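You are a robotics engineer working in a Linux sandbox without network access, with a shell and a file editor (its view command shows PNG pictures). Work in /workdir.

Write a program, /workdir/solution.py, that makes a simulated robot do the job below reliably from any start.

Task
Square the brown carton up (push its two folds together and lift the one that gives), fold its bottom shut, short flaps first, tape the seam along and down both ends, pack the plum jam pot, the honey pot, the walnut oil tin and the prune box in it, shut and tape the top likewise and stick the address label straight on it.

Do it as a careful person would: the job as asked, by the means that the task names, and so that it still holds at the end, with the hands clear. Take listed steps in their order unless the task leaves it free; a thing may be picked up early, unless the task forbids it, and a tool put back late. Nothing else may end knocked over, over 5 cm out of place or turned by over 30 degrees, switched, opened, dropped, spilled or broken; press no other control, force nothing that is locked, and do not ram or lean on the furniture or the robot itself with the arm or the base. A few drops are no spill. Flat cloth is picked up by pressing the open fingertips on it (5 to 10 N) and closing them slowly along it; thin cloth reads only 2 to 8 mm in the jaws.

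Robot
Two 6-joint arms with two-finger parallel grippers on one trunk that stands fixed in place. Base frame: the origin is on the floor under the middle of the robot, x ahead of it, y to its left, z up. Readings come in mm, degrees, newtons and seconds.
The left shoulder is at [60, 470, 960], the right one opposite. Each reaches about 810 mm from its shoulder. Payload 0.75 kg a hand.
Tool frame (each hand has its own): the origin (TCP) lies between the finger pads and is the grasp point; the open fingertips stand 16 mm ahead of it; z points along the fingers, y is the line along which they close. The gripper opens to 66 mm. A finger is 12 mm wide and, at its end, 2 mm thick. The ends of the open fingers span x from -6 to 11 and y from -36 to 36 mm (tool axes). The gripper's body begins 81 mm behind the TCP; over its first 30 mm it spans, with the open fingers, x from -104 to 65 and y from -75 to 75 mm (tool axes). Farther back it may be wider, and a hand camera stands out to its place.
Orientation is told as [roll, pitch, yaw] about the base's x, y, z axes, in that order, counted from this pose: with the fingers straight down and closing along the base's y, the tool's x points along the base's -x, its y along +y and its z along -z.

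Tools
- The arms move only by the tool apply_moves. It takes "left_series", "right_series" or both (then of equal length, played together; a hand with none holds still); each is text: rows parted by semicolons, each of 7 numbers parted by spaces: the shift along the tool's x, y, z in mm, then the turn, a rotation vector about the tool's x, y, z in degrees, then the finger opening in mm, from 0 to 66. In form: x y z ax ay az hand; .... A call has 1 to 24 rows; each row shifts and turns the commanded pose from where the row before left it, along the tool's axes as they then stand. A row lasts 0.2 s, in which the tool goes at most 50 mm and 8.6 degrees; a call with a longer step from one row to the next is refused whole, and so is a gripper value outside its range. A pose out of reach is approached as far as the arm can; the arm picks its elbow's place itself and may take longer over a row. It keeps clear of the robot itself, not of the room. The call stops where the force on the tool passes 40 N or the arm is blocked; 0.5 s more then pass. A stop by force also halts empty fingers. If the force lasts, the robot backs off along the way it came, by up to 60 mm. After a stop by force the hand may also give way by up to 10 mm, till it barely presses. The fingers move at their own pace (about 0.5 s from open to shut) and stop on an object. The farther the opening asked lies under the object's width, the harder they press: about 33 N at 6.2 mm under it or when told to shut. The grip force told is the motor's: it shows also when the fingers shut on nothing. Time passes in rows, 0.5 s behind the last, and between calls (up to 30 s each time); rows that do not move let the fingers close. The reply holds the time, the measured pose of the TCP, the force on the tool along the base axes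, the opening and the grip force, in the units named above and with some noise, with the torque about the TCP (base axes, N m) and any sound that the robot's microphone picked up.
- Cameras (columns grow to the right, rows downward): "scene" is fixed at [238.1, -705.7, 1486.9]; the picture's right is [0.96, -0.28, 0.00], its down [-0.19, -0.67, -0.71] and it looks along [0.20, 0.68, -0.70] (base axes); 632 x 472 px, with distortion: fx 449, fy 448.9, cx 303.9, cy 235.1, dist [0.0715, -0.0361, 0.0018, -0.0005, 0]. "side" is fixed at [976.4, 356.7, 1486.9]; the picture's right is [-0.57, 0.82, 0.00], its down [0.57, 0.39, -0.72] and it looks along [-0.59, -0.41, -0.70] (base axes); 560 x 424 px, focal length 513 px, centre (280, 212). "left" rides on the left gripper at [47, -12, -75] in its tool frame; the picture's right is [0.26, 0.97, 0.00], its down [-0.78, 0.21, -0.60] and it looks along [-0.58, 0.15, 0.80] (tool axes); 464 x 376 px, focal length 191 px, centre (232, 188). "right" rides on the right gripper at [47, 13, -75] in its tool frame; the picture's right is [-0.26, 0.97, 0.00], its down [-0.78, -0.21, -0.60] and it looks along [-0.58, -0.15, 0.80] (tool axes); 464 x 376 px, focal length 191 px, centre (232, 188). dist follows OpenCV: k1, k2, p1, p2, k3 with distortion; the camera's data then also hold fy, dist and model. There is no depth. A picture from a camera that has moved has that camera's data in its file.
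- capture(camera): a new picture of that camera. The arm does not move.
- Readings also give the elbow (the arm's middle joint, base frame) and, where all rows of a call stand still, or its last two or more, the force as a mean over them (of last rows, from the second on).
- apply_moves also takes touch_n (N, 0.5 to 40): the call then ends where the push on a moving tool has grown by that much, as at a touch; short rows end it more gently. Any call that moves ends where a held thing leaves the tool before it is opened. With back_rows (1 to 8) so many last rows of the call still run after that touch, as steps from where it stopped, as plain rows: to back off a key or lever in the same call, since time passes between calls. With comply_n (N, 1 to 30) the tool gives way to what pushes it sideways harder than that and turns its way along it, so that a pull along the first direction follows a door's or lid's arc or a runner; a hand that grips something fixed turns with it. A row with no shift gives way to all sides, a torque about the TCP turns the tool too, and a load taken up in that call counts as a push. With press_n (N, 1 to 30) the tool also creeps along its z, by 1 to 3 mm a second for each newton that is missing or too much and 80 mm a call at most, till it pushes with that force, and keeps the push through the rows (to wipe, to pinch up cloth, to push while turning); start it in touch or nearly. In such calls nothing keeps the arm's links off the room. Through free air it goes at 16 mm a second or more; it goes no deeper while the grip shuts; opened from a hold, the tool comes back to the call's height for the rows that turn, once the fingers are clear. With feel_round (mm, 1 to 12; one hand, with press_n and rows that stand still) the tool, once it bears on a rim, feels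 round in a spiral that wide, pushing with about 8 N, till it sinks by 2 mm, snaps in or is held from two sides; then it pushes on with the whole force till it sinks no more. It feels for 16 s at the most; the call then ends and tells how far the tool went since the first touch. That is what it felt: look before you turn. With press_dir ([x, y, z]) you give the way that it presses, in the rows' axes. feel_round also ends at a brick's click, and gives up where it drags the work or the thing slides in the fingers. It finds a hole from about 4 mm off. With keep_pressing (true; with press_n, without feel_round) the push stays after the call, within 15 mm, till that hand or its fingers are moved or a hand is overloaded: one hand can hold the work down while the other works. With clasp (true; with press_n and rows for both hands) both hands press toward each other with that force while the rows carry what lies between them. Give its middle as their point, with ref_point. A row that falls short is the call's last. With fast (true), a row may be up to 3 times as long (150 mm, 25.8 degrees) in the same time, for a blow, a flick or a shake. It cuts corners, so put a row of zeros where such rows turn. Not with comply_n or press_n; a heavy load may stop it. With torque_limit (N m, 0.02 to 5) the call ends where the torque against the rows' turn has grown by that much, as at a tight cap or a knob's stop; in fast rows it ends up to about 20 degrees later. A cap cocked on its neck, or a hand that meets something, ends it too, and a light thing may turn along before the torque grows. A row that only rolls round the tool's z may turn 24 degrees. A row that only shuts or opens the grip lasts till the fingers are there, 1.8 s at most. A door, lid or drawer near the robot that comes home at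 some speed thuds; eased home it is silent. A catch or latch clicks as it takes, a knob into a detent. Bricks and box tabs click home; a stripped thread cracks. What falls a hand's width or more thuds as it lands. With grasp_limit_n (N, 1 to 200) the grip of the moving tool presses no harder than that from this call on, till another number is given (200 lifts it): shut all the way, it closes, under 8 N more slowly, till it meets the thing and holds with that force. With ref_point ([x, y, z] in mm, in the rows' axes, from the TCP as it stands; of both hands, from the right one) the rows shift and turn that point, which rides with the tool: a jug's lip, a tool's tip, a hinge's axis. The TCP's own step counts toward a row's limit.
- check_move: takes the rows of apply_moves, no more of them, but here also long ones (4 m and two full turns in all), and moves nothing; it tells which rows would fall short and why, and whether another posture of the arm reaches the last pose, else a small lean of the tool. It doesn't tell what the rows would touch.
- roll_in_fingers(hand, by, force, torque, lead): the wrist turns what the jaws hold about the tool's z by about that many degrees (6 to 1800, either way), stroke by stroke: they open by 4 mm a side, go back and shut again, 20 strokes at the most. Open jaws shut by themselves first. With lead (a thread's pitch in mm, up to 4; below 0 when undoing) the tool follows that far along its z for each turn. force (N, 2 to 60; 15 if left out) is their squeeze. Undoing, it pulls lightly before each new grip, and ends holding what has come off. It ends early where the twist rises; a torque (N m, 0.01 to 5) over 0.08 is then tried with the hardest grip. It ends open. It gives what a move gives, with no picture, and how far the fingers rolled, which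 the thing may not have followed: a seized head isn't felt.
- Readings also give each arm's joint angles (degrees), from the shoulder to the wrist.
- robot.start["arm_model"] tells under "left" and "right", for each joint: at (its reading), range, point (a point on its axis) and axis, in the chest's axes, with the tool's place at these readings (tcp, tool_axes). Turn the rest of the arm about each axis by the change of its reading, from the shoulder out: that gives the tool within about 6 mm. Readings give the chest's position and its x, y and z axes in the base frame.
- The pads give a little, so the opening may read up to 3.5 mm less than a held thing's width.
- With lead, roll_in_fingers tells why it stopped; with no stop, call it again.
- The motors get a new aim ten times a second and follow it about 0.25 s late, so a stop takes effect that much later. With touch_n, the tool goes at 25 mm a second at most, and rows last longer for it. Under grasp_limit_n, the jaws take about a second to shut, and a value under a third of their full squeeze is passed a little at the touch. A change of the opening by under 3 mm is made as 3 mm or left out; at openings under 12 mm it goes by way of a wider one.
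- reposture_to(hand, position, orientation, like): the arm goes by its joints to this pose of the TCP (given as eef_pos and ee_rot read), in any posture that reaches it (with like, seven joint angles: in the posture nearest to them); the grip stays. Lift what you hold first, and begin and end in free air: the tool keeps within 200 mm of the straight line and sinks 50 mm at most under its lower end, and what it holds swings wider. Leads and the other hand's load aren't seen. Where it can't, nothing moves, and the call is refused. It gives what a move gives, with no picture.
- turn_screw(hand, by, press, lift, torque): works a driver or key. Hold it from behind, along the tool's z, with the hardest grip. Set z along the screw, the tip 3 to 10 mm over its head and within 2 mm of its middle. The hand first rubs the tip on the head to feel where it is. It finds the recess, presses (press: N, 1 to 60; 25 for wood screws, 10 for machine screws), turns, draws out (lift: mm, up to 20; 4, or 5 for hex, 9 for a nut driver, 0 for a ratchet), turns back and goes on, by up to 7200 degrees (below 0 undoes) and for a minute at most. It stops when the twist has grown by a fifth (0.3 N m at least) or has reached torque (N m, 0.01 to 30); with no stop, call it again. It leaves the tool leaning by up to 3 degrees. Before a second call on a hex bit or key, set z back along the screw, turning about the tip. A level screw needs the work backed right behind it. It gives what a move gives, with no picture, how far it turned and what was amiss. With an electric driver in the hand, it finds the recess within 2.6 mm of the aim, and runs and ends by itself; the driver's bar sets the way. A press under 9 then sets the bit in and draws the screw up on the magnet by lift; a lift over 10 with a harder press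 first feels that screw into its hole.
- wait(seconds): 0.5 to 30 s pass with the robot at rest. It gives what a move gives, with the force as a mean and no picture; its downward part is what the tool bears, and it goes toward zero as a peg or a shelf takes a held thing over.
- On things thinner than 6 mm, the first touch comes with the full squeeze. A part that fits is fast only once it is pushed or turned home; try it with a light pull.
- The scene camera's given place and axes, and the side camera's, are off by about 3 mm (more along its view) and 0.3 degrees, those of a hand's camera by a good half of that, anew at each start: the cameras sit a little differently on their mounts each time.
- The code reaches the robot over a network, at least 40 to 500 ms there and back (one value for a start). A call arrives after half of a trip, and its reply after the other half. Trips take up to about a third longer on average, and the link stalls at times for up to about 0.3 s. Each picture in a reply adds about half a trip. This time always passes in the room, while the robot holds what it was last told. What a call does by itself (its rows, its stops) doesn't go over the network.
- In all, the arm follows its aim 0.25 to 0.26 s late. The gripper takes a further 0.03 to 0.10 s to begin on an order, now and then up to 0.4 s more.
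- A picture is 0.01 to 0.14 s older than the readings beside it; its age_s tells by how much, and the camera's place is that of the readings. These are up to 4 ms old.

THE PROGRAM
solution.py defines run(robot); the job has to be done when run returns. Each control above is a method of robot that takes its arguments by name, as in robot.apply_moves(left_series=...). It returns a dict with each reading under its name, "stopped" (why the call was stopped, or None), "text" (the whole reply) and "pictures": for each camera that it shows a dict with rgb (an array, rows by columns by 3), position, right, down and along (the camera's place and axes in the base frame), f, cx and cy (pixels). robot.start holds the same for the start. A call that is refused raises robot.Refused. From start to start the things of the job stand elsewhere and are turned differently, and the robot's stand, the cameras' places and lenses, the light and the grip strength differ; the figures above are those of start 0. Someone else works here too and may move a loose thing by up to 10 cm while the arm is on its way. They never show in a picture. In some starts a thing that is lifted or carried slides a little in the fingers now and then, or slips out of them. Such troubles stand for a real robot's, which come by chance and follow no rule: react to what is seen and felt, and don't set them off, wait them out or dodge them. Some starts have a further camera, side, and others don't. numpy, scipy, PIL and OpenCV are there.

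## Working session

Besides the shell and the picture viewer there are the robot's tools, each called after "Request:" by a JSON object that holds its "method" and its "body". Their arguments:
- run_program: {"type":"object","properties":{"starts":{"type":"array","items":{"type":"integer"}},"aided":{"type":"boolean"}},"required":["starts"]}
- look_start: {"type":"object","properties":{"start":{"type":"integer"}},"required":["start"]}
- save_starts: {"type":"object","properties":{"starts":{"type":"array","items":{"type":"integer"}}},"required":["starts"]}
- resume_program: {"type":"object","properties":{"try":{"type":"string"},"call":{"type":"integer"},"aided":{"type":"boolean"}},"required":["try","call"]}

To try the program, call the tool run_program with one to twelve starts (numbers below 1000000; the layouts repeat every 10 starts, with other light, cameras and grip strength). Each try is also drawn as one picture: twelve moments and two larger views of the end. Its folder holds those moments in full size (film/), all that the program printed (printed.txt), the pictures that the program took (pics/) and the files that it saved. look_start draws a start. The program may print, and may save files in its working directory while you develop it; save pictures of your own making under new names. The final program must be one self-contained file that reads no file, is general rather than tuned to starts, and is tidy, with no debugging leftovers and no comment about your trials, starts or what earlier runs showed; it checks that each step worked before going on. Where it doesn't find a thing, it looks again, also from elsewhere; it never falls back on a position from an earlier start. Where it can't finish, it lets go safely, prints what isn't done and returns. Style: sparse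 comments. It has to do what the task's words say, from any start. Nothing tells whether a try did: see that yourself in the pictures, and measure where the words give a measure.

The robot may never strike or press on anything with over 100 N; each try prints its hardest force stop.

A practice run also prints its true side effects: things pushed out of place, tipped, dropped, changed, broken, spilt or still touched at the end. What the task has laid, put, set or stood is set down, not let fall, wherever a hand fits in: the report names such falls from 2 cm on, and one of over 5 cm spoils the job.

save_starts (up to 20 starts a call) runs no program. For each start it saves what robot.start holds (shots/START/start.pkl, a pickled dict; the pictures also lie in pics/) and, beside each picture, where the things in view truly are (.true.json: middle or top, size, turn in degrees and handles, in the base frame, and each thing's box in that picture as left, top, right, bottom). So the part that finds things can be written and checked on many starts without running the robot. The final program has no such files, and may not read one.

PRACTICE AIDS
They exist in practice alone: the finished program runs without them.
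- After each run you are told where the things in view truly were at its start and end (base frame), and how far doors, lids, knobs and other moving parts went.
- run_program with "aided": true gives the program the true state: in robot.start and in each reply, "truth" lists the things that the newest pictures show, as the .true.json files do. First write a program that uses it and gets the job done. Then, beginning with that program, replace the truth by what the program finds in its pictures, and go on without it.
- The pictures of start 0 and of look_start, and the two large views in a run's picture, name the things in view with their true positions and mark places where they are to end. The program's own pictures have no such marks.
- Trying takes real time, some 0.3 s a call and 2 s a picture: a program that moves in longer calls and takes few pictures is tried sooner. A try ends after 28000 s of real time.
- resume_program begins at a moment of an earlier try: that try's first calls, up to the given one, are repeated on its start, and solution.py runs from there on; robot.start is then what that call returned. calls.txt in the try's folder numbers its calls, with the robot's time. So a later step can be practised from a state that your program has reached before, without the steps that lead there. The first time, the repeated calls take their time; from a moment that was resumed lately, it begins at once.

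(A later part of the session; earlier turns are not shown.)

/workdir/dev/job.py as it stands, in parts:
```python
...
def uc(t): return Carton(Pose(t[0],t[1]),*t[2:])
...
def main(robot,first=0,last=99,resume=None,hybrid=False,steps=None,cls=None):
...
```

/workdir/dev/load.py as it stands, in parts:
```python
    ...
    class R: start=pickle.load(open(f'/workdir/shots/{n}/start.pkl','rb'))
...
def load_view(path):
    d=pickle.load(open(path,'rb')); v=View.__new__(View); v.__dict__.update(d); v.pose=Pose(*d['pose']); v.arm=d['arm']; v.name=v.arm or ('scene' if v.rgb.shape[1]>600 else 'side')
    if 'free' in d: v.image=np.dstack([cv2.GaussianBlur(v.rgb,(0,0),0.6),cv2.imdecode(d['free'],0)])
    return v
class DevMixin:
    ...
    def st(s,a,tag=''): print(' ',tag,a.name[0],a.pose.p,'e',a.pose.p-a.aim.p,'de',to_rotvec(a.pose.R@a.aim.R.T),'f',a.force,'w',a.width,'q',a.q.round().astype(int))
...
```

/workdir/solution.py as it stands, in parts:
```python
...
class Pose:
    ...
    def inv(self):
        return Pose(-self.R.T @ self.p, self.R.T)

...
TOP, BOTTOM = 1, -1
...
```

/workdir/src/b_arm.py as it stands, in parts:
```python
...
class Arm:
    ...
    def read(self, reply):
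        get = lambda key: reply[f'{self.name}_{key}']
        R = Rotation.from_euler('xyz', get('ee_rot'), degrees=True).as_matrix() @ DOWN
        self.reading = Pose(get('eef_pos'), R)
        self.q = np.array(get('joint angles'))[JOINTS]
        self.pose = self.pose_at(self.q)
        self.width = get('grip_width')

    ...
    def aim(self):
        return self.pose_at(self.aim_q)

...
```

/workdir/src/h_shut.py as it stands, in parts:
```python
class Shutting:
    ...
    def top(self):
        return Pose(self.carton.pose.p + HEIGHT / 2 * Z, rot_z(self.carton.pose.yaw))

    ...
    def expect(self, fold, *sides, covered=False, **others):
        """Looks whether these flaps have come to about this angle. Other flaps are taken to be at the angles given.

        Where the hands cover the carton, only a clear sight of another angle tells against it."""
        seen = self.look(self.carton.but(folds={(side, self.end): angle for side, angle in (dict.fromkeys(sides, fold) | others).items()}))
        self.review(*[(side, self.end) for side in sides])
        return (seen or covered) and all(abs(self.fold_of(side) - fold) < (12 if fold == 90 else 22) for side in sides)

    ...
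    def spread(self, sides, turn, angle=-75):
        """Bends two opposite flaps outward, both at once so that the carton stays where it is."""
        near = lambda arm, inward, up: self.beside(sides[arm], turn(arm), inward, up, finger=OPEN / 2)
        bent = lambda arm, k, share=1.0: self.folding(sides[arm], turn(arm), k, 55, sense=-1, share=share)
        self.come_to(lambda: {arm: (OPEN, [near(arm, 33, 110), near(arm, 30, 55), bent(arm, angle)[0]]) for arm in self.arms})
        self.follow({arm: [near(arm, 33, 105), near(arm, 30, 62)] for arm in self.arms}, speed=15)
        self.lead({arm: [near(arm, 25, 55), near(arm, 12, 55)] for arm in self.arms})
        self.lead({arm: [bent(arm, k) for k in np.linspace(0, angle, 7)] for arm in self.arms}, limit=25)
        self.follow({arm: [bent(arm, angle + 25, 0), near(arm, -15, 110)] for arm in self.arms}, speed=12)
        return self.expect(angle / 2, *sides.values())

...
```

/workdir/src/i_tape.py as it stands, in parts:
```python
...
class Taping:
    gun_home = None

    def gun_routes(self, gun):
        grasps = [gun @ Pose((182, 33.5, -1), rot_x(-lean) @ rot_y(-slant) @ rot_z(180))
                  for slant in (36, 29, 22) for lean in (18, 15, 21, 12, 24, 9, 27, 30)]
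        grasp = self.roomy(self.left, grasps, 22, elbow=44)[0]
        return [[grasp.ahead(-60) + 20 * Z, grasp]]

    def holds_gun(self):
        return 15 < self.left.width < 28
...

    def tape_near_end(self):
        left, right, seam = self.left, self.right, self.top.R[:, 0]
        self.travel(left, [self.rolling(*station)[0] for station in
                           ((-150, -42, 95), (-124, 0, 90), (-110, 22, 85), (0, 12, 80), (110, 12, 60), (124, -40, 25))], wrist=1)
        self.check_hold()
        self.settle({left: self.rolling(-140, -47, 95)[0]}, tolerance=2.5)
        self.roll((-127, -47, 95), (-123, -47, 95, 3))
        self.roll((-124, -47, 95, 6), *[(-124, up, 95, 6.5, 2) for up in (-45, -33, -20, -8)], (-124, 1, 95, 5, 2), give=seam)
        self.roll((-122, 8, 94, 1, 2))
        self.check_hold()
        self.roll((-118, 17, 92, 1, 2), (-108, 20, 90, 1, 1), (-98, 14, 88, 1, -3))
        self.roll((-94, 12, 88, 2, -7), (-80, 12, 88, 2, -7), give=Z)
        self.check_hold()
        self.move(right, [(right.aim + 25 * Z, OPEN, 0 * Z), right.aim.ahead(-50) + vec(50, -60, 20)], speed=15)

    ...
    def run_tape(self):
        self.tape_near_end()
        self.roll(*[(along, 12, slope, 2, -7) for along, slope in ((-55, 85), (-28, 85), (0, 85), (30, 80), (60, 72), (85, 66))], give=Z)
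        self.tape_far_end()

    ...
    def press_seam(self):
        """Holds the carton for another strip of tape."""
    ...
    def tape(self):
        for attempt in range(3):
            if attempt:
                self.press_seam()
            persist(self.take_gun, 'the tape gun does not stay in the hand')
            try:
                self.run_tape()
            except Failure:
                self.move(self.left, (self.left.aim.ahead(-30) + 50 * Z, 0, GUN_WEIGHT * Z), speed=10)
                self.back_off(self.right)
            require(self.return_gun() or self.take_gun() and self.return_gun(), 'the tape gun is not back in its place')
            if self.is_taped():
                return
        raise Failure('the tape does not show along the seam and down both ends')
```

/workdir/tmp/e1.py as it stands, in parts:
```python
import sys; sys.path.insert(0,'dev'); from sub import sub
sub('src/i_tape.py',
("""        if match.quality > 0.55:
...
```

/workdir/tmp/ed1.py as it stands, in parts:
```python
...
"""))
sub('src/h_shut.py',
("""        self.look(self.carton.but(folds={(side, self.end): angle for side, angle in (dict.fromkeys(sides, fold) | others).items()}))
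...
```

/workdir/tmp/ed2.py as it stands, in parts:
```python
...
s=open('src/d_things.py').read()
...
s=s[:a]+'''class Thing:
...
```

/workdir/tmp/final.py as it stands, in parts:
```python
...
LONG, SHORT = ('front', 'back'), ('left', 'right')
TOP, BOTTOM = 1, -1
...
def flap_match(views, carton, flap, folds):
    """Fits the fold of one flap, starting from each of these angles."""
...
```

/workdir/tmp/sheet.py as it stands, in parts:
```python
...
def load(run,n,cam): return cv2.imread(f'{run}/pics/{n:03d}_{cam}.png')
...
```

```bash
cd /workdir; python - <<'E'
import sys
sys.path.insert(0,'dev'); from sub import sub
sub('src/h_shut.py',("return self.expect(angle / 2, *sides.values())","return self.expect(angle / 2, *sides.values(), covered=True)"))
sub('src/i_tape.py',
("""    def tape_near_end(self):""",'''    def roll_top(self, *stations):
        """Bears harder where friction in the joints keeps the roller off the top, but not with the handle low, which would pry it."""
        for along, slope in stations:
            for _ in range(4):
                self.roll((along, 12, slope, 2, -7 - self.extra_push * np.interp(slope, (66, 80), (0, 1))), give=Z)
                if (self.left.pose @ self.hold.inv.p - self.top.p)[2] < 17 or self.extra_push >= 6:
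                    break
                self.extra_push += 2

    def tape_near_end(self):'''),
("self.roll((-94, 12, 88, 2, -7), (-80, 12, 88, 2, -7), give=Z)","self.roll_top((-94, 88), (-80, 88))"),
("self.roll(*[(along, 12, slope, 2, -7) for along, slope in ((-55, 85), (-28, 85), (0, 85), (30, 80), (60, 72), (85, 66))], give=Z)","self.roll_top((-55, 85), (-28, 85), (0, 85), (30, 80), (60, 72), (85, 66))"),
("""            if attempt:
                self.press_seam()
""","""            self.extra_push = 2 * attempt
            if attempt:
                self.press_seam()
"""),
("    gun_home = None\n","    gun_home, extra_push = None, 0\n"))
E
cat > dev/x96.py <<'E'
exec(open('/workdir/dev/load.py').read())
class Roll(Watch):
    passes=0
    def run_tape(s):
        s.passes+=1; return super().run_tape()
    def roll_top(s,*st):
        if s.passes==2 and s.end==TOP: return s.roll(*[(a,12,b,2,-7) for a,b in st],give=Z)
        if s.passes==3 and s.extra_push==2 and st[0][0]==-94: s.extra_push=0
        return super().roll_top(*st)
    def roll(s,*st,give=None):
        for x in st:
            super().roll(x,give=give)
            if x[1]>0 and -110<x[0]<115: print(f'   R{s.n} {x} est{s.top.inv@(s.left.pose@s.hold.inv.p)} aim{(s.left.aim@s.hold.inv.p-s.top.p)[2]:.1f} w{s.left.width} f{s.left.force} q{s.left.q.round()}')
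def run(robot):
    n=int(os.getcwd().split('start')[-1]) if 'start' in os.getcwd() else -1
    main(robot,cls=Roll,last=7)
E
grep -n "self.force\|def read" src/b_arm.py; cp dev/x96.py solution.py; python dev/dry.py 8 | tail -4
```

```text
141:    def read(self, reply):
return_gun           6    50   83    5   44   64   64  219    0   77 <<
drop_grip            2    50   83    5   44   64   64  288    0   77 <<
back_off             1    56  138   40   40   86    8  177   77   77 <<
dry ok 581 calls
```

```bash
cd /workdir; sed -n 141,146p src/b_arm.py; sed -i 's/ f{s.left.force}//' dev/x96.py; cp dev/x96.py solution.py; python - <<'E'
import sys
sys.argv=['x','8']
src=open('/workdir/dev/x96.py').read()
exec(src)
print(Roll.roll_top, Roll.roll, TOP)
E
grep -n "def run_tape\|_logged" dev/job.py | head
```

```text
    def read(self, reply):
        get = lambda key: reply[f'{self.name}_{key}']
        R = Rotation.from_euler('xyz', get('ee_rot'), degrees=True).as_matrix() @ DOWN
        self.reading = Pose(get('eef_pos'), R)
        self.q = np.array(get('joint angles'))[JOINTS]
        self.pose = self.pose_at(self.q)
<function Roll.roll_top at 0x7ff2418cba60> <function Roll.roll at 0x7ff24190dbc0> 1
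100:def _logged(name,sub=False):
107:for _n in 'catch_flap raise_flap spread fold_short_flaps fold_first_flap fold_second_flap hold_seam lower_in'.split(): _logged(_n)
108:for _n in 'open_sleeve stand_up make_square slide fold_long_flaps take_gun run_tape return_gun roll_over pack press_seam'.split(): _logged(_n,True)
```

Request:
{"method": "run_program", "body": {"starts": [400,408], "aided": true}}

```text
start 400: the program ran to its end; ended at 693 s after 570 calls; force stops 0; side effects: none; picture: runs/096_start400/film.png
truly, at the start (base frame, mm): plum jam pot middle [469.0, 216.0, 771.0], turned -115.0 degrees; brown carton inside top [424.0, 26.0, 818.0], turned -91.0 degrees; honey pot middle [355.0, 342.0, 771.0], turned 12.0 degrees; walnut oil tin middle [372.0, 255.0, 770.0], turned -86.0 degrees; prune box middle [448.0, 350.0, 760.0], turned 174.0 degrees; address label middle [397.0, -390.0, 815.0], turned -80.0 degrees; brown carton back bottom flap middle [378.0, -123.0, 751.0], turned to 0.0 degrees (shut 90.0, open 0.0); brown carton front bottom flap middle [380.0, 27.0, 742.0], turned to 0.0 degrees (shut 90.0, open 0.0); brown carton left bottom flap middle [384.0, 62.0, 748.0], turned to 0.0 degrees (shut 90.0, open 0.0); brown carton back wall middle [467.0, -124.0, 751.0], turned to 178.0 degrees (shut 90.0, open 0.0); brown carton left wall middle [469.0, 61.0, 748.0], turned to 2.0 degrees (shut 90.0, open 0.0); brown carton back top flap middle [556.0, -125.0, 751.0], turned to 0.0 degrees (shut 90.0, open 0.0); brown carton front top flap middle [558.0, 25.0, 742.0], turned to 0.0 degrees (shut 90.0, open 0.0); brown carton left top flap middle [554.0, 60.0, 748.0], turned to 0.0 degrees (shut 90.0, open 0.0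); label feeder middle [422.0, -386.0, 777.0], turned -80.0 degrees; leaflet middle [747.0, -174.0, 873.0], turned -92.0 degrees
truly, at the end (base frame, mm): brown carton middle [455.0, -16.0, 792.0], turned -131.0 degrees; plum jam pot middle [469.0, 216.0, 771.0], turned -115.0 degrees; brown carton inside top [396.0, 34.0, 748.0], turned -131.0 degrees; honey pot middle [355.0, 342.0, 771.0], turned 12.0 degrees; walnut oil tin middle [372.0, 255.0, 770.0], turned -86.0 degrees; prune box middle [448.0, 350.0, 760.0], turned 174.0 degrees; address label middle [397.0, -390.0, 815.0], turned -80.0 degrees; brown carton back top flap middle [316.0, 95.0, 873.0], turned to -38.3 degrees (shut 90.0, open 0.0); brown carton front top flap middle [473.0, -32.0, 872.0], turned to -40.0 degrees (shut 90.0, open 0.0); brown carton right top flap middle [308.0, -71.0, 870.0], turned to -36.3 degrees (shut 90.0, open 0.0); brown carton left top flap middle [481.0, 134.0, 870.0], turned to -36.5 degrees (shut 90.0, open 0.0); brown carton back wall middle [334.0, 79.0, 792.0], turned to 92.4 degrees (shut 90.0, open 0.0); brown carton right wall middle [322.0, -53.0, 792.0], turned to 87.6 degrees (shut 90.0, open 0.0); brown carton left wall middle [467.0, 117.0, 792.0], turned to 87.6 degrees (shut 90.0, open 0.0); brown carton front bottom flap middle [426.0, 9.0, 742.0], turned to 90.0 degrees (shut 90.0, open 0.0); brown carton back bottom flap middle [363.0, 54.0, 742.0], turned to 90.0 degrees (shut 90.0, open 0.0)
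truly, parts that move: brown carton back bottom flap turns from 90 (shut) to 0 (open) degrees: 0 at the start, -94.3 to 90.3 on the way, 90 at the end; brown carton front bottom flap turns from 90 (shut) to 0 (open) degrees: 0 at the start, -72.5 to 90.3 on the way, 90 at the end; brown carton left bottom flap turns from 90 (shut) to 0 (open) degrees: 0 at the start, 0 to 109.5 on the way, 89.7 at the end; brown carton back wall turns from 90 (shut) to 0 (open) degrees: 178 at the start, 45 to 178 on the way, 92.4 at the end; brown carton left wall turns from 90 (shut) to 0 (open) degrees: 2 at the start, 2 to 135 on the way, 87.6 at the end; brown carton back top flap turns from 90 (shut) to 0 (open) degrees: 0 at the start, -77.5 to 1.6 on the way, -38.3 at the end; brown carton front top flap turns from 90 (shut) to 0 (open) degrees: 0 at the start, -78.9 to 3 on the way, -40 at the end; brown carton left top flap turns from 90 (shut) to 0 (open) degrees: 0 at the start, -76 to 0 on the way, -36.5 at the end
FAILED pack the goods at 562: Failure('the long flaps do not stay open')

start 408: the program ran to its end; ended at 1087 s after 852 calls; force stops 0; side effects: none; picture: runs/096_start408/film.png
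truly, at the start (base frame, mm): brown carton middle [411.0, 33.0, 742.0], turned -90.0 degrees; plum jam pot middle [374.0, 249.0, 771.0], turned 139.0 degrees; brown carton inside top [367.0, 33.0, 818.0], turned -90.0 degrees; honey pot middle [379.0, 347.0, 771.0], turned -51.0 degrees; walnut oil tin middle [469.0, 249.0, 770.0], turned 35.0 degrees; prune box middle [576.0, 292.0, 760.0], turned 17.0 degrees; address label middle [518.0, -339.0, 815.0], turned -107.0 degrees; brown carton back bottom flap middle [323.0, -117.0, 751.0], turned to 0.0 degrees (shut 90.0, open 0.0); brown carton back wall middle [412.0, -116.0, 751.0], turned to 178.0 degrees (shut 90.0, open 0.0); brown carton front bottom flap middle [323.0, 33.0, 742.0], turned to 0.0 degrees (shut 90.0, open 0.0); brown carton left bottom flap middle [326.0, 68.0, 748.0], turned to 0.0 degrees (shut 90.0, open 0.0); brown carton left wall middle [411.0, 69.0, 748.0], turned to 2.0 degrees (shut 90.0, open 0.0); brown carton back top flap middle [501.0, -116.0, 751.0], turned to 0.0 degrees (shut 90.0, open 0.0); brown carton front top flap middle [500.0, 34.0, 742.0], turned to 0.0 degrees (shut 90.0, open 0.0); brown carton left top flap middle [496.0, 69.0, 748.0], turned to 0.0 degrees (shut 90.0, open 0.0); red tape gun middle [703.0, 218.0, 769.0], turned -93.0 degrees
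truly, at the end (base frame, mm): brown carton middle [448.0, -12.0, 792.0], turned -131.0 degrees; address label middle [518.0, -339.0, 815.0], turned -107.0 degrees; brown carton right top flap middle [338.0, -18.0, 839.0], turned to 90.0 degrees (shut 90.0, open 0.0); brown carton left top flap middle [438.0, 90.0, 839.0], turned to 90.0 degrees (shut 90.0, open 0.0); brown carton right wall middle [314.0, -48.0, 792.0], turned to 87.4 degrees (shut 90.0, open 0.0); brown carton left wall middle [462.0, 120.0, 792.0], turned to 87.4 degrees (shut 90.0, open 0.0); red tape gun middle [667.0, 225.0, 769.0], turned -89.0 degrees; brown carton back top flap middle [357.0, 59.0, 843.0], turned to 90.2 degrees (shut 90.0, open 0.0); brown carton front top flap middle [419.0, 13.0, 843.0], turned to 90.3 degrees (shut 90.0, open 0.0); brown carton back wall middle [328.0, 85.0, 792.0], turned to 92.6 degrees (shut 90.0, open 0.0); brown carton back bottom flap middle [357.0, 59.0, 742.0], turned to 90.0 degrees (shut 90.0, open 0.0); label feeder middle [543.0, -347.0, 777.0], turned -107.0 degrees
truly, parts that move: brown carton back bottom flap turns from 90 (shut) to 0 (open) degrees: 0 at the start, -90.8 to 90.3 on the way, 90 at the end; brown carton back wall turns from 90 (shut) to 0 (open) degrees: 178 at the start, 45 to 178 on the way, 92.6 at the end; brown carton front bottom flap turns from 90 (shut) to 0 (open) degrees: 0 at the start, -72.3 to 90.3 on the way, 90 at the end; brown carton left bottom flap turns from 90 (shut) to 0 (open) degrees: 0 at the start, 0 to 109.9 on the way, 89.7 at the end; brown carton left wall turns from 90 (shut) to 0 (open) degrees: 2 at the start, 2 to 135 on the way, 87.4 at the end; brown carton back top flap turns from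 90 (shut) to 0 (open) degrees: 0 at the start, -76 to 90.3 on the way, 90.2 at the end; brown carton front top flap turns from 90 (shut) to 0 (open) degrees: 0 at the start, -82.3 to 90.3 on the way, 90.3 at the end; brown carton left top flap turns from 90 (shut) to 0 (open) degrees: 0 at the start, -74.7 to 113.8 on the way, 90 at the end
all done
```

```bash
cd /workdir; cp old/solution_095.py solution.py; grep -A400 "^.*4 turn" runs/096_start400/dev.txt | grep -v "^      " | cut -c1-220 | tail -32
```

```text
MARK 4 turn the carton over real1213 cpu28 468
L479 spread:58 q0.57 n104 err[-1.3, 1.1, 0.1] yaw-0.3 tilt0 sh-0.4  worst2 
L494 spread:63 q0.59 n119 err[-0.8, 1.1, 0.1] yaw-0.0 tilt0 sh-0.0  worst2 
L503 spread:58 q0.52 n113 err[-0.6, -0.5, 0.2] yaw0.3 tilt0 sh-0.2  worst2 
L518 spread:63 q0.53 n117 err[0.1, -0.5, 0.2] yaw0.3 tilt0 sh0.0  worst5 
REVISED518 spread:63 ('front', 1) -37->98
FALSE518 spread []
L525 spread:58 q0.48 n114 err[-1.3, 0.8, 0.2] yaw0.2 tilt0 sh0.0 {'ft': 134} worst141 BAD
L540 spread:63 q0.55 n117 err[-0.1, -0.5, 0.2] yaw0.3 tilt0 sh0.4  worst5 
REVISED540 spread:63 ('front', 1) -38->100
FALSE540 spread []
L547 spread:58 q0.49 n116 err[-1.3, 0.8, 0.2] yaw0.1 tilt0 sh0.4 {'ft': 135} worst142 BAD
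L562 spread:63 q0.53 n117 err[-0.5, -0.5, 0.2] yaw0.1 tilt0 sh0.2  worst4 
REVISED562 spread:63 ('front', 1) -39->99
FALSE562 spread []
FAILED pack the goods at 562: Failure('the long flaps do not stay open')   File "/workdir/dev/job.py", line 134, in main
    try: step()
  File "/workdir/src/k_pack.py", line 129, in pack_all
    self.spread_flaps()
    ~~~~~~~~~~~~~~~~~^^
  File "/workdir/src/h_shut.py", line 69, in spread_flaps
    persist(lambda: self.spread(self.long_flaps, self.over_long_flap), 'the long flaps do not stay open')
    ~~~~~~~^^^^^^^^^^^^^^^^^^^^^^^^^^^^^^^^^^^^^^^^^^^^^^^^^^^^^^^^^^^^^^^^^^^^^^^^^^^^^^^^^^^^^^^^^^^^^^
  File "/workdir/src/a_geometry.py", line 26, in persist
    require(any(attempt() for _ in range(tries)), complaint)
    ~~~~~~~^^^^^^^^^^^^^^^^^^^^^^^^^^^^^^^^^^^^^^^^^^^^^^^^^
  File "/workdir/src/a_geometry.py", line 22, in require
    raise Failure(complaint)
```

```bash
cd /workdir; grep -E "^   R|^H|^TAPED|run_tape|press_seam" runs/096_start408/dev.txt | cut -c1-190; echo; grep -E "^   R" runs/096_start400/dev.txt | cut -c1-190
```

```text
MARK - run_tape 349
H355 tape_near_end:112 [183.8  33.4   1.6] g-30.2 w21.8 roller[-145.7   33.5  -36.8] TRUE [183.   36.1   0.2] [  4.9 -30.8  -1.4] roller[-143.1   27.   -37. ]
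H370 tape_near_end:117 [187.2  33.2   1.5] g-28.6 w22.4 roller[-110.     8.8   14.5] TRUE [187.5  36.1   0.8] [  5.3 -30.3   1.7] roller[-116.9    0.3   11.8]
   R372 (-108, 20, 90, 1, 1) est[-98.7   0.7  21.4] aim21.7 w21.8 q[ 77.  12.  81. -49.  44.  59.]
   R373 (-98, 14, 88, 1, -3) est[-92.1   2.8  16.2] aim17.4 w21.8 q[ 75.  10.  85. -47.  40.  60.]
   R374 (-94, 12, 88, 2, np.float64(-7.0)) est[-81.5   0.4  15.6] aim16.2 w21.8 q[ 74.  10.  86. -47.  40.  59.]
   R375 (-80, 12, 88, 2, np.float64(-7.0)) est[-70.7   0.9  15.6] aim15.6 w21.8 q[ 73.   9.  88. -47.  38.  58.]
H378 tape_near_end:120 [186.   33.4   1.7] g-28.3 w21.8 roller[-70.5   2.   16.8] TRUE [188.3  36.1   1.1] [  2.7 -29.7   0.1] roller[-70.3  -4.6  14.1]
   R380 (-55, 12, 85, 2, np.float64(-7.0)) est[-43.6   0.9  16.1] aim16.2 w21.8 q[ 68.   5.  92. -42.  33.  54.]
   R381 (-28, 12, 85, 2, np.float64(-7.0)) est[-18.7   1.1  17. ] aim16.1 w21.8 q[ 64.   3.  95. -39.  30.  50.]
   R382 (0, 12, 85, 2, np.float64(-7.0)) est[ 9.7  1.2 16.7] aim17.0 w21.8 q[ 60.   1.  97. -34.  27.  44.]
   R383 (30, 12, 80, 2, np.float64(-7.0)) est[41.8 -1.1 17.4] aim16.7 w21.8 q[ 51.  -1. 100. -11.  21.  23.]
   R384 (30, 12, 80, 2, np.float64(-9.0)) est[42.5 -0.  16.2] aim17.4 w21.8 q[ 51.  -1. 100. -11.  21.  23.]
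   R385 (60, 12, 72, 2, np.float64(-7.857142857142857)) est[61.7  1.5 17. ] aim16.2 w21.8 q[ 41.  -2. 102.  28.  21. -11.]
   R386 (60, 12, 72, 2, np.float64(-8.714285714285714)) est[62.8  1.5 15.7] aim17.0 w21.8 q[ 40.  -2. 102.  30.  21. -13.]
   R387 (85, 12, 66, 2, np.float64(-7.0)) est[89.5 -1.3 15.2] aim15.7 w21.8 q[ 31.  -0. 101.  53.  27. -31.]
H396 tape_far_end:127 [186.2  32.3   1.1] g-28.0 w21.8 roller[85.5 -0.2 14.5] TRUE [186.5  35.5   1.2] [  0.5 -28.7   2.1] roller[81.6 -2.3 14.6]
   R400 (98, 12, 60, 2, -6) est[99.  -1.4 13.6] aim15.1 w22.1 q[ 24.   2. 101.  66.  34. -41.]
   R401 (108, 12, 54, 2, -6) est[110.1   1.3  14. ] aim14.9 w22.1 q[ 19.   5. 100.  73.  40. -44.]
H413 tape_far_end:133 [188.7  32.8   4.1] g-23.8 w24.9 roller[ 97.2  22.7 -29.5] TRUE [188.5  33.8   1.3] [  1.3 -24.3 -12.4] roller[123.3  14.  -60.1]
H418 return_gun:145 [189.7  32.8   5.3] g-25.2 w24.9 roller[176.   -4.2  58.4] TRUE [189.2  33.5   0.6] [  1.8 -24.5 -12.8] roller[210.5  -9.9  35.6]
TAPED437 True [[0.76, 0.66], [0.79, 0.43], [0.8, 0.73], [0.61], [0.79, 0.78]]
MARK - run_tape 761
H768 tape_near_end:112 [182.3  33.1  -4.7] g-52.1 w21.8 roller[-146.2  -39.9  -37.9] TRUE [180.1  35.2  -6.4] [  1.4 -53.5  -0.5] roller[-145.   -46.   -34.2]
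H782 tape_near_end:117 [185.4  34.6  -4.7] g-53.0 w22.1 roller[-112.     0.2    9.9] TRUE [182.7  36.   -4.5] [  2.7 -55.3   2. ] roller[-120.2   -7.3   10.7]
   R784 (-108, 20, 90, 1, 1) est[-99.4  -0.1  21.8] aim24.7 w21.8 q[ 72.  25.  64. -20.  62.  36.]
   R785 (-98, 14, 88, 1, -3) est[-94.2   4.3  13.3] aim19.7 w21.8 q[ 70.  22.  70. -18.  58.  36.]
   R786 (-94, 12, 88, 2, -7) est[-89.9   3.6  12.6] aim13.3 w21.8 q[ 70.  22.  71. -18.  56.  35.]
   R787 (-80, 12, 88, 2, -7) est[-72.7  -0.8  12.7] aim12.6 w21.8 q[ 68.  21.  72. -17.  56.  33.]
H790 tape_near_end:120 [184.8  33.   -3.2] g-54.0 w21.8 roller[-74.3  -2.5  13.4] TRUE [183.1  35.1  -4.3] [  1.7 -54.4   0.3] roller[-75.4  -5.6  14.6]
   R792 (-55, 12, 85, 2, -7) est[-48.4   1.4  13.5] aim14.8 w21.6 q[ 63.  18.  77. -11.  53.  28.]
   R793 (-28, 12, 85, 2, -7) est[-22.9   0.3  14.7] aim13.5 w21.6 q[59. 16. 80. -9. 51. 24.]
   R794 (0, 12, 85, 2, -7) est[ 6.9  1.1 14. ] aim14.7 w21.6 q[56. 14. 82. -6. 50. 19.]
   R795 (30, 12, 80, 2, -7) est[34.7 -0.3 14.3] aim14.0 w21.6 q[48. 12. 86.  6. 47.  7.]
   R796 (60, 12, 72, 2, -7) est[62.4 -2.  14.3] aim14.3 w21.8 q[37. 12. 87. 24. 48. -8.]
   R797 (85, 12, 66, 2, -7) est[87.2 -2.  13.2] aim14.3 w21.8 q[ 29.  14.  86.  35.  52. -18.]
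H806 tape_far_end:127 [185.3  34.6  -4.9] g-53.8 w21.8 roller[84.6 -2.1 11.7] TRUE [182.9  35.6  -4.6] [  0.9 -53.9   0.8] roller[82.8 -2.5 14.3]
   R810 (98, 12, 60, 2, -6) est[98.6  0.4 11.4] aim12.4 w21.8 q[ 22.  16.  85.  44.  57. -25.]
   R811 (108, 12, 54, 2, -6) est[109.2   2.2  10.1] aim11.4 w21.8 q[ 17.  20.  83.  51.  62. -29.]
H823 tape_far_end:133 [186.9  31.6  -6.1] g-55.6 w23.0 roller[109.1  -3.3 -33.9] TRUE [184.9  33.6  -4.2] [ -4.4 -56.3  -4.5] roller[124.6  -1.8 -49.1]
H828 return_gun:145 [187.   31.1  -5.4] g-55.5 w22.7 roller[177.1   3.6  56.9] TRUE [185.   32.8  -4. ] [ -4.9 -56.3  -3.9] roller[194.4   4.5  46.1]
TAPED847 True [[0.76, 0.68, 0.75, 0.53], [0.76, 0.5, 0.7], [0.8, 0.7, 0.65], [0.58], [0.75]]

   R375 (-108, 20, 90, 1, 1) est[-98.8   1.7  21.7] aim22.7 w21.7 q[ 76.  15.  74. -34.  51.  44.]
   R376 (-98, 14, 88, 1, -3) est[-92.9   2.8  15.4] aim18.2 w21.7 q[ 73.  13.  77. -31.  47.  44.]
   R377 (-94, 12, 88, 2, np.float64(-7.0)) est[-84.7   0.8  15.2] aim15.4 w21.7 q[ 72.  12.  78. -31.  46.  43.]
   R378 (-80, 12, 88, 2, np.float64(-7.0)) est[-72.1   1.1  15.3] aim15.2 w21.7 q[ 71.  11.  80. -30.  45.  42.]
   R383 (-55, 12, 85, 2, np.float64(-7.0)) est[-44.3   1.1  15.5] aim16.2 w21.7 q[ 66.   7.  86. -27.  39.  39.]
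   R384 (-28, 12, 85, 2, np.float64(-7.0)) est[-18.5   1.4  14.9] aim15.5 w21.7 q[ 62.   5.  89. -22.  36.  34.]
   R385 (0, 12, 85, 2, np.float64(-7.0)) est[ 8.1  0.1 14.7] aim14.9 w21.7 q[ 58.   4.  90. -18.  34.  28.]
   R386 (30, 12, 80, 2, np.float64(-7.0)) est[38.4  0.1 15.6] aim14.7 w21.7 q[50.  1. 93. -0. 31. 12.]
   R387 (60, 12, 72, 2, np.float64(-7.0)) est[68.2  1.6 14.5] aim15.6 w21.7 q[ 38.   0.  95.  28.  32. -12.]
   R388 (85, 12, 66, 2, np.float64(-7.0)) est[84.2 -3.3 13.3] aim14.5 w21.7 q[ 30.   3.  94.  45.  36. -25.]
   R401 (98, 12, 60, 2, -6) est[98.9 -1.6 13.8] aim14.0 w21.7 q[ 23.   6.  92.  54.  44. -30.]
   R402 (108, 12, 54, 2, -6) est[107.1  -0.5  13.1] aim13.8 w21.7 q[ 18.   9.  91.  62.  50. -34.]
```

```bash
cd /workdir; grep MARK runs/096_start408/dev.txt | tail -8; ls runs/096_start408/state_* | tr '\n' ' '; grep -n "def resume" -A22 dev/*.py | cut -d- -f3- | head -40; python - <<'E'
import json,glob,os,numpy as np
for run,a in (('runs/096_start408',(-70,2)),):
    L=[(int(os.path.basename(f).split('_')[0]),json.load(open(f))) for f in glob.glob(run+'/pics/*_left.json')]; L.sort(key=lambda x:x[0])
    for n,d in L:
        if 200<d['position'][0]<290 and -40<d['position'][1]<40 and d['position'][2]>1030 and d['along'][2]>-0.6: print(n,np.round(d['position']),round(np.degrees(np.arcsin(d['along'][2]))))
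E
cat dev/vs.py | head -20; grep -n "def load_view\|def get_view\|def keep" -A6 dev/*.py | cut -c1-220 | head -30
```

```text
MARK - pack 612
MARK 5 pack the goods real1596 cpu50 643
MARK - fold_long_flaps 669
MARK 6 shut the top real1868 cpu56 744
MARK - take_gun 744
MARK - run_tape 761
MARK - return_gun 825
MARK 7 tape the top real2164 cpu63 848
runs/096_start408/state_121.pkl runs/096_start408/state_180.pkl runs/096_start408/state_189.pkl runs/096_start408/state_235.pkl runs/096_start408/state_259.pkl runs/096_start408/state_334.pkl runs/096_start408/state_349.pkl runs/096_start408/state_415.pkl runs/096_start408/state_438.pkl runs/096_start408/state_466.pkl runs/096_start408/state_517.pkl runs/096_start408/state_548.pkl runs/096_start408/state_579.pkl runs/096_start408/state_612.pkl runs/096_start408/state_643.pkl runs/096_start408/state_669.pkl runs/096_start408/state_69.pkl runs/096_start408/state_744.pkl runs/096_start408/state_761.pkl runs/096_start408/state_825.pkl runs/096_start408/state_848.pkl dev/base.py:149:def resume(robot,run,n):
    return Bot(robot,pickle.load(open(f'/workdir/runs/{run}/state_{n}.pkl','rb')))
def cam_pose(name,pos,target,down):
    cp,cR=CAM[name]; u,_,vt=np.linalg.svd(cR); cR=u@vt
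    Rc=frame(np.asarray(target,float)-pos,y=down); R=Rc@cR.T
    return np.asarray(pos,float)-R@cp,R
def tool_look(name,z,target,dist,x):
    R=frame(z,x=x); cp,cR=CAM[name]
    d=unit(R@(cR[:,2]-0.3*cR[:,1]))
    return np.asarray(target,float)-d*dist-R@cp,R
def ortho(p,z,x0,x1,y0,y1,s):
    xs=np.arange(x1,x0,-1/s); ys=np.arange(y1,y0,-1/s)
    P=np.stack([*np.meshgrid(xs,ys,indexing='ij'),np.full((len(xs),len(ys)),z)],-1)
    uv=project(p,P.reshape(-1,3)).reshape(len(xs),len(ys),2).astype(np.float32)
    im=cv2.remap(p['rgb'][:,:,::-1].copy(),uv[...,0],uv[...,1],cv2.INTER_CUBIC)
    for x in range(int(np.ceil(x0/50)*50),x1,50): 
        cv2.line(im,(0,int((x1-x)*s)),(im.shape[1],int((x1-x)*s)),(255,255,0),1); cv2.putText(im,str(x),(2,int((x1-x)*s)-2),0,0.4,(255,255,255))
    for y in range(int(np.ceil(y0/50)*50),y1,50):
        cv2.line(im,(int((y1-y)*s),0),(int((y1-y)*s),im.shape[0]),(255,255,0),1); cv2.putText(im,str(y),(int((y1-y)*s)+2,12),0,0.4,(255,255,255))
    return im
def _box(x,y,z,st=12):
    g=[np.linspace(a,b,max(2,int(np.ceil((b-a)/st))+1)) for a,b in (x,y,z)]
    return np.stack(np.meshgrid(*g,indexing='ij'),-1).reshape(-1,3)

dev/load.py:57:    def resume(cls,robot,run,n):
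        s=cls.__new__(cls); st,arms=pickle.load(open(f'/workdir/runs/{run}/state_{n}.pkl','rb'))
        s.arms=[Arm.__new__(Arm),Arm.__new__(Arm)]; s.left,s.right=s.arms
        def un(o):
            if isinstance(o,tuple):
                if o[0]=='#P': return Pose(o[1],o[2])
                if o[0]=='#K': return GOODS.get(o[1],[THINGS[o[1]]])[o[2]]
                if o[0]=='#A': return s.arms[o[1]=='right']
                if o[0]=='#T': return tuple(un(v) for v in o[1])
                if o[0]=='#O': x=globals()[o[1]].__new__(globals()[o[1]]); x.__dict__.update(un(o[2])); return x
            if isinstance(o,dict): return {un(k):un(v) for k,v in o.items()}
            if isinstance(o,list): return [un(v) for v in o]
            return o
        for a,d in zip(s.arms,arms): a.__dict__.update(un(d))
        s.__dict__.update(un(st)); s.robot=robot
        for a in s.arms:
409 [ 234.   21. 1113.] 5
814 [ 206.  -31. 1063.] -17
822 [ 251.   10. 1074.] -20
# python dev/vs.py scale cols RUN_startN/n[,n..][:cams] ... -> tmp/a.png ; shows the views of the look that ends at call n (or view n itself), o suffix = overlay fit
import sys
exec(open('/workdir/dev/load.py').read())
sc,cols=float(sys.argv[1]),int(sys.argv[2]); ims=[]
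for a in sys.argv[3:]:
    a,_,cams=a.partition(':'); run,ns=a.split('/')
    for n in ns.split(','):
        ov=n.endswith('o'); n=int(n.rstrip('o')); f=f'/workdir/runs/{run}/look{n:04d}.pkl'; d=pickle.load(open(f,'rb')) if os.path.exists(f) else dict(views=[n])
        for k in d['views']:
            v=load_view(f'/workdir/runs/{run}/v{k:04d}.pkl')
            if cams and v.name not in cams: continue
            im=overlay(v,uc(d['fit']).edges(uc(d['guess'])),uc(d['fit']).boxes()) if ov else v.rgb[:,:,::-1].copy()
            if not v.arm:
                c=np.clip(v.project(vec(420,20,830)).astype(int),(170,138),np.array(im.shape[1::-1])-(170,138)); im=cv2.resize(im[c[1]-138:c[1]+138,c[0]-170:c[0]+170],(464,376),interpolation=cv2.INTER_CUBIC)
            cv2.putText(im,f"{run.replace('_start','/')} {k} {v.name}",(3,14),0,0.5,(255,255,0)); ims.append(im)
tile(ims,cols,scale=sc)
dev/load.py:27:def load_view(path):
dev/load.py-28-    d=pickle.load(open(path,'rb')); v=View.__new__(View); v.__dict__.update(d); v.pose=Pose(*d['pose']); v.arm=d['arm']; v.name=v.arm or ('scene' if v.rgb.shape[1]>600 else 'side')
dev/load.py-29-    if 'free' in d: v.image=np.dstack([cv2.GaussianBlur(v.rgb,(0,0),0.6),cv2.imdecode(d['free'],0)])
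dev/load.py-30-    return v
dev/load.py-31-class DevMixin:
dev/load.py-32-    """call counting, marks, truth, saved views"""
dev/load.py-33-    n=0; truth={}
--
dev/load.py:85:    def keep(s,v,tag=None):
dev/load.py-86-        pickle.dump(dict(free=cv2.imencode('.png',v.image[...,3])[1],q=getattr(v,'q',None),on_tool=v.arm and (v.on_tool.p,v.on_tool.R),qs=[a.q for a in s.arms],rgb=v.rgb,lens=v.lens,dist=v.dist,pose=(v.pos
dev/load.py-87-    def show(s,tag='',*names):
dev/load.py-88-        o=[''.join(w[0] for w in n.split()[1:])+f"={t['now']:.0f}" for n,t in s.truth.items() if 'now' in t]
dev/load.py-89-        c=s.truth.get('c'); print(tag,s.n,(c['centre'],c['yaw'],c['tilt']) if c else '',' '.join(o),*[(t['centre'],t['yaw'],t['tilt']) for n,t in s.truth.items() if any(k in n for k in names)])
dev/load.py-90-    def snap(s,tag='',guess=None,cams=('scene',)):
dev/load.py-91-        t={}
```

```bash
cd /workdir; grep -n "^class View" -A32 src/c_camera.py | cut -d- -f2-; grep -n "def nominal\|def solutions\|def track\|def pose_at" -A7 src/b_arm.py | cut -d- -f2-; grep -n "^class Match" -A75 src/c_edges.py | cut -d- -f2-
```

```text
1:class View:
    """A picture with its lens and place. The place of a hand's picture follows the arm's calibration."""

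    def __init__(self, picture, arm=None):
        self.rgb, self.arm = np.ascontiguousarray(picture['rgb'][:, :, :3], np.uint8), arm
        self.lens = np.array([[picture['f'], 0, picture['cx']], [0, picture.get('fy', picture['f']), picture['cy']], [0, 0, 1]])
        self.dist = np.array(picture.get('dist', np.zeros(5)), float)
        self.told = Pose(picture['position'], axes(picture['along'], x=picture['right']))
        if arm:
            self.q, self.on_tool = arm.q.copy(), arm.reading.inv @ self.told
        self.locate()

    def locate(self):
        self.pose = self.arm.pose_at(self.q) @ self.arm.mount @ self.on_tool if self.arm else self.told

    def project(self, points):
        """Pixels of points; those behind the camera or far off its axis land outside the picture."""
        local = self.pose.inv @ points
        depth = local[..., 2]
        seen = depth > (0.3 if self.arm else 0.6) * norm(local)
        x, y = (local[..., k] / np.where(seen, depth, 1) for k in (0, 1))
        if self.dist.any():
            k1, k2, p1, p2, k3 = self.dist
            r2 = x * x + y * y
            gain = 1 + r2 * (k1 + r2 * (k2 + r2 * k3))
            x, y = x * gain + 2 * p1 * x * y + p2 * (r2 + 2 * x * x), y * gain + p1 * (r2 + 2 * y * y) + 2 * p2 * x * y
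        pixels = np.stack([x, y], -1) * self.lens.diagonal()[:2] + self.lens[:2, 2]
        return np.where(seen[..., None], pixels, -1000.0)

    def blot_out(self, bodies):
        """Marks the pixels that these convex clouds of points cover as not to be used."""
        free = np.full(self.rgb.shape[:2], 255, np.uint8)
        for points in bodies:
73:    def nominal(self, q):
        return self.links(q)[2]

76:    def pose_at(self, q):
        return self.base @ self.nominal(q + self.offsets)

    def shell(self, q, grip):
        """Balls that stand for the hand and the arm's links: centres and radii."""
        elbow, wrist, tool = self.links(q + self.offsets)
        hand = tool @ np.vstack([hand_points(grip), self.load])
        links = np.vstack([np.linspace(self.shoulder, elbow, 8), np.linspace(elbow, wrist, 10)])
-
95:    def nominal_solutions(self, pose):
        w = pose.p - self.hand * pose.R[:, 2] - self.shoulder
        upper, reach = norm(self.upper), norm(w)
        cosine = (reach ** 2 - upper ** 2 - self.fore ** 2) / (2 * upper * self.fore)
        if abs(cosine) > 1:
            return []
        bend, crook = np.degrees(np.arccos(cosine)), atand(self.upper[0], self.upper[2])
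        swing = atand(w[1], w[0])
-
114:    def solutions(self, pose):
        found = [wrap(q - self.offsets) for q in self.nominal_solutions(self.base.inv @ pose)]
        return [q for q in found if self.margin(q) > 1]

    def joints_for(self, pose, near):
        return min(self.solutions(pose), key=lambda q: norm(q - near), default=None)

121:    def track(self, poses, q):
        """Joints along closely spaced poses, or None where the arm cannot follow them."""
        path = []
        for pose in poses:
            following = self.joints_for(pose, q)
            if following is None or np.abs(following - q).max() > 50:
                return None
            q = following
87:class Match:
    """Fits a shape to the edges in pictures. shape(values) gives its edges and its boxes; values start from zero."""

    def __init__(self, views, shape, spread, colour='any', slack=1.5):
        self.views, self.shape, self.spread, self.colour = views, shape, np.array(spread, float), colour
        self.slack = slack
        self.centre = self.values = np.zeros(len(spread))
        self.random = np.random.default_rng(0)
        self.score, self.quality, self.support, self.doubt = 0.0, 0.0, 0.0, self.spread

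    def measure(self, reach):
        edges, boxes = self.shape(self.values)
        slopes = np.stack([(self.shape(self.values + 0.1 * step)[0] - edges)[:, 0] / 0.1 for step in np.eye(len(self.values))], -1)
        found = [each for view in self.views for each in [probe(view, edges, boxes, self.colour, reach)] if each]
        if not found:
            return False
        index, across, self.pixel, self.offsets, self.evidence, self.usable = map(np.concatenate, zip(*found))
        self.slopes = np.einsum('ni,nik->nk', across, slopes[index])
        return True

    def search(self, reach, blur, share=1.0):
        """Takes the best of many random changes. Returns its score."""
        if not self.measure(reach):
            return 0.0
        width = (blur + self.pixel)[:, None, None]
        nearness = np.maximum(1 - ((self.offsets[:, :, None] - self.offsets[:, None]) / width) ** 2, 0)
        scores = np.where(self.usable, (self.evidence[:, None] * nearness).max(2), 0.3)
        scores[:, [0, -1]] = 0.15
        step, rows, best = self.offsets[:, 25], np.arange(len(scores)), np.zeros(len(self.values))
        for stage in range(8):
            changed = self.random.random((500, len(best))) < (np.arange(len(best)) < 3 if stage < 2 else 0.35)
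            tries = best + changed * self.random.normal(size=changed.shape) * self.spread * share * (1.2 if stage < 4 else 0.4)
            tries[0] = best
            cells = np.clip(np.rint(tries @ self.slopes.T / step) + 24, 0, 48).astype(int)
            total = scores[rows, cells].sum(1) - 0.6 * (((self.values + tries - self.centre) / self.spread) ** 2).sum(1)
            best = tries[total.argmax()]
        self.values = self.values + best
        return total.max() - 0.3 * len(rows)

    def polish(self, blur):
        if not self.measure(6):
            return
        change = np.zeros(len(self.values))
        for width in np.linspace(2 * blur, blur, 5):
            misses = self.offsets - (self.slopes @ change)[:, None]
            pulls = self.evidence ** 2 * np.exp(-0.5 * (misses / (width + 0.6 * self.pixel[:, None])) ** 2)
            trust = pulls.sum(1) / (pulls.sum(1) + 0.1)
            weights = trust / (self.slack + self.pixel) ** 2
            normal = (self.slopes.T * weights) @ self.slopes + np.diag(self.spread ** -2)
            wanted = (pulls * misses).sum(1) / (pulls.sum(1) + 1e-9)
            change += np.linalg.solve(normal, self.slopes.T @ (weights * wanted) - (self.values + change - self.centre) / self.spread ** 2)
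        self.values, self.doubt = self.values + change, np.sqrt(np.linalg.inv(normal).diagonal())
        self.support = trust.sum()
        self.quality = self.support / (len(trust) + 3)

    def fit(self, starts=None):
        """Searches round each start, which sets the first values, and refines the most promising."""
        tried = []
        for start in [[]] if starts is None else starts:
            self.centre = self.values = np.r_[start, np.zeros(len(self.spread) - len(start))]
            tried.append((self.search(34, 5), self.centre, self.values))
        refined = []
        for _, self.centre, self.values in sorted(tried, key=lambda each: -each[0])[:3]:
            self.search(24, 4, 0.6)
            refined.append((self.search(12, 2.5, 0.3), self.centre, self.values))
        self.score, self.centre, self.values = max(refined, key=lambda each: each[0])
        for blur in (1.2, 0.8):
            self.polish(blur)
        return self


def spots(views, colour, height, region, size, count=4):
    """Places on a level plane where the pictures agree on a patch of this colour and about this size."""
    grid = block(*region, (height, height), step=2)
    grid = grid.reshape(-1, (grid[:, 0] == grid[0, 0]).sum(), 3)
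    votes, weights = 0.0, 0.05
```

```bash
cd /workdir; cat > tmp/rev.py <<'E'
import sys
exec(open('/workdir/dev/load.py').read())
import glob
for f in sorted(glob.glob('/workdir/runs/09[346]_start*/look*.pkl'),key=lambda f:(-int(f.split('/')[-2][:3]),f)):
    d=pickle.load(open(f,'rb')); w=d['where'].split(':')
    if d['true'] is None or w[0] not in('spread','fold_short_flaps','fold_first_flap','fold_second_flap','hold_seam','press_seam'): continue
    g,b,fit,t=(uc(d[k]) for k in('guess','before','fit','true'))
    flaps=[k for k in g.folds if g.folds[k]!=b.folds[k] or (w[0]=='hold_seam' and k[0] in LONG and g.folds[k]==90 and k[1]==(TOP if g.pose.R[2,2]>0 else BOTTOM))]
    if not flaps: continue
    run=os.path.dirname(f); V=[load_view(f'{run}/v{k:04d}.pkl') for k in d['views']]
    for flap in flaps:
        own,best=(flap_match(V,fit,flap,folds) for folds in ([fit.folds[flap]],range(-60,91,15)))
        print(run[-12:],f[-8:-4],d['where'],flap[0],f'true{t.folds[flap]:.0f} own{own.values[0]:.0f} s{own.score:.1f} q{own.quality:.2f} n{own.support:.0f} best{best.values[0]:.0f} s{best.score:.1f} q{best.quality:.2f} n{best.support:.0f} M {best.score-max(own.score,0):.1f}',flush=True)
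E
(timeout 200 python tmp/rev.py > tmp/rev.txt 2>&1 &) ; python dev/vs.py 0.8 4 096_start400/518o; sleep 20; head -20 tmp/rev.txt
```

```text
096_start400 0257 fold_short_flaps:81 left true56 own58 s13.8 q0.62 n22 best58 s13.8 q0.62 n22 M -0.1
096_start400 0257 fold_short_flaps:81 right true58 own60 s8.0 q0.54 n25 best60 s7.8 q0.55 n25 M -0.2
096_start400 0289 fold_first_flap:118 back true52 own50 s3.7 q0.44 n8 best50 s3.4 q0.44 n8 M -0.3
096_start400 0289 fold_first_flap:118 left true96 own90 s0.1 q0.18 n1 best16 s2.8 q0.49 n7 M 2.7
096_start400 0289 fold_first_flap:118 right true96 own97 s0.2 q0.19 n1 best10 s2.4 q0.33 n8 M 2.2
096_start400 0299 fold_first_flap:124 back true90 own88 s3.8 q0.41 n12 best88 s3.1 q0.42 n12 M -0.7
096_start400 0320 fold_second_flap:133 front true90 own90 s6.0 q0.52 n20 best90 s6.0 q0.52 n20 M -0.0
096_start400 0332 hold_seam:146 front true90 own90 s9.5 q0.61 n21 best90 s9.3 q0.61 n21 M -0.3
096_start400 0332 hold_seam:146 back true90 own90 s5.7 q0.49 n16 best90 s5.7 q0.49 n16 M -0.0
096_start400 0494 spread:63 left true-37 own-37 s4.8 q0.61 n12 best-37 s4.0 q0.60 n12 M -0.8
096_start400 0494 spread:63 right true-37 own-37 s7.5 q0.65 n18 best-37 s6.8 q0.64 n17 M -0.7
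096_start400 0518 spread:63 front true-39 own-37 s-0.9 q0.23 n8 best98 s3.4 q0.47 n18 M 3.4
096_start400 0518 spread:63 back true-38 own-35 s4.9 q0.49 n12 best-35 s4.8 q0.49 n12 M -0.1
096_start400 0540 spread:63 front true-39 own-38 s0.3 q0.26 n9 best100 s3.3 q0.46 n18 M 3.1
096_start400 0540 spread:63 back true-38 own-35 s4.0 q0.42 n10 best-35 s4.5 q0.42 n10 M 0.5
096_start400 0562 spread:63 front true-40 own-39 s0.1 q0.29 n10 best99 s4.2 q0.44 n18 M 4.1
096_start400 0562 spread:63 back true-38 own-35 s3.5 q0.39 n9 best-35 s3.3 q0.39 n9 M -0.3
096_start408 0258 fold_short_flaps:81 left true56 own59 s6.3 q0.65 n12 best59 s6.8 q0.65 n12 M 0.6
096_start408 0258 fold_short_flaps:81 right true58 own61 s5.0 q0.48 n18 best61 s5.3 q0.48 n18 M 0.3
096_start408 0290 fold_first_flap:118 back true51 own50 s8.0 q0.56 n17 best50 s7.6 q0.55 n17 M -0.4
```

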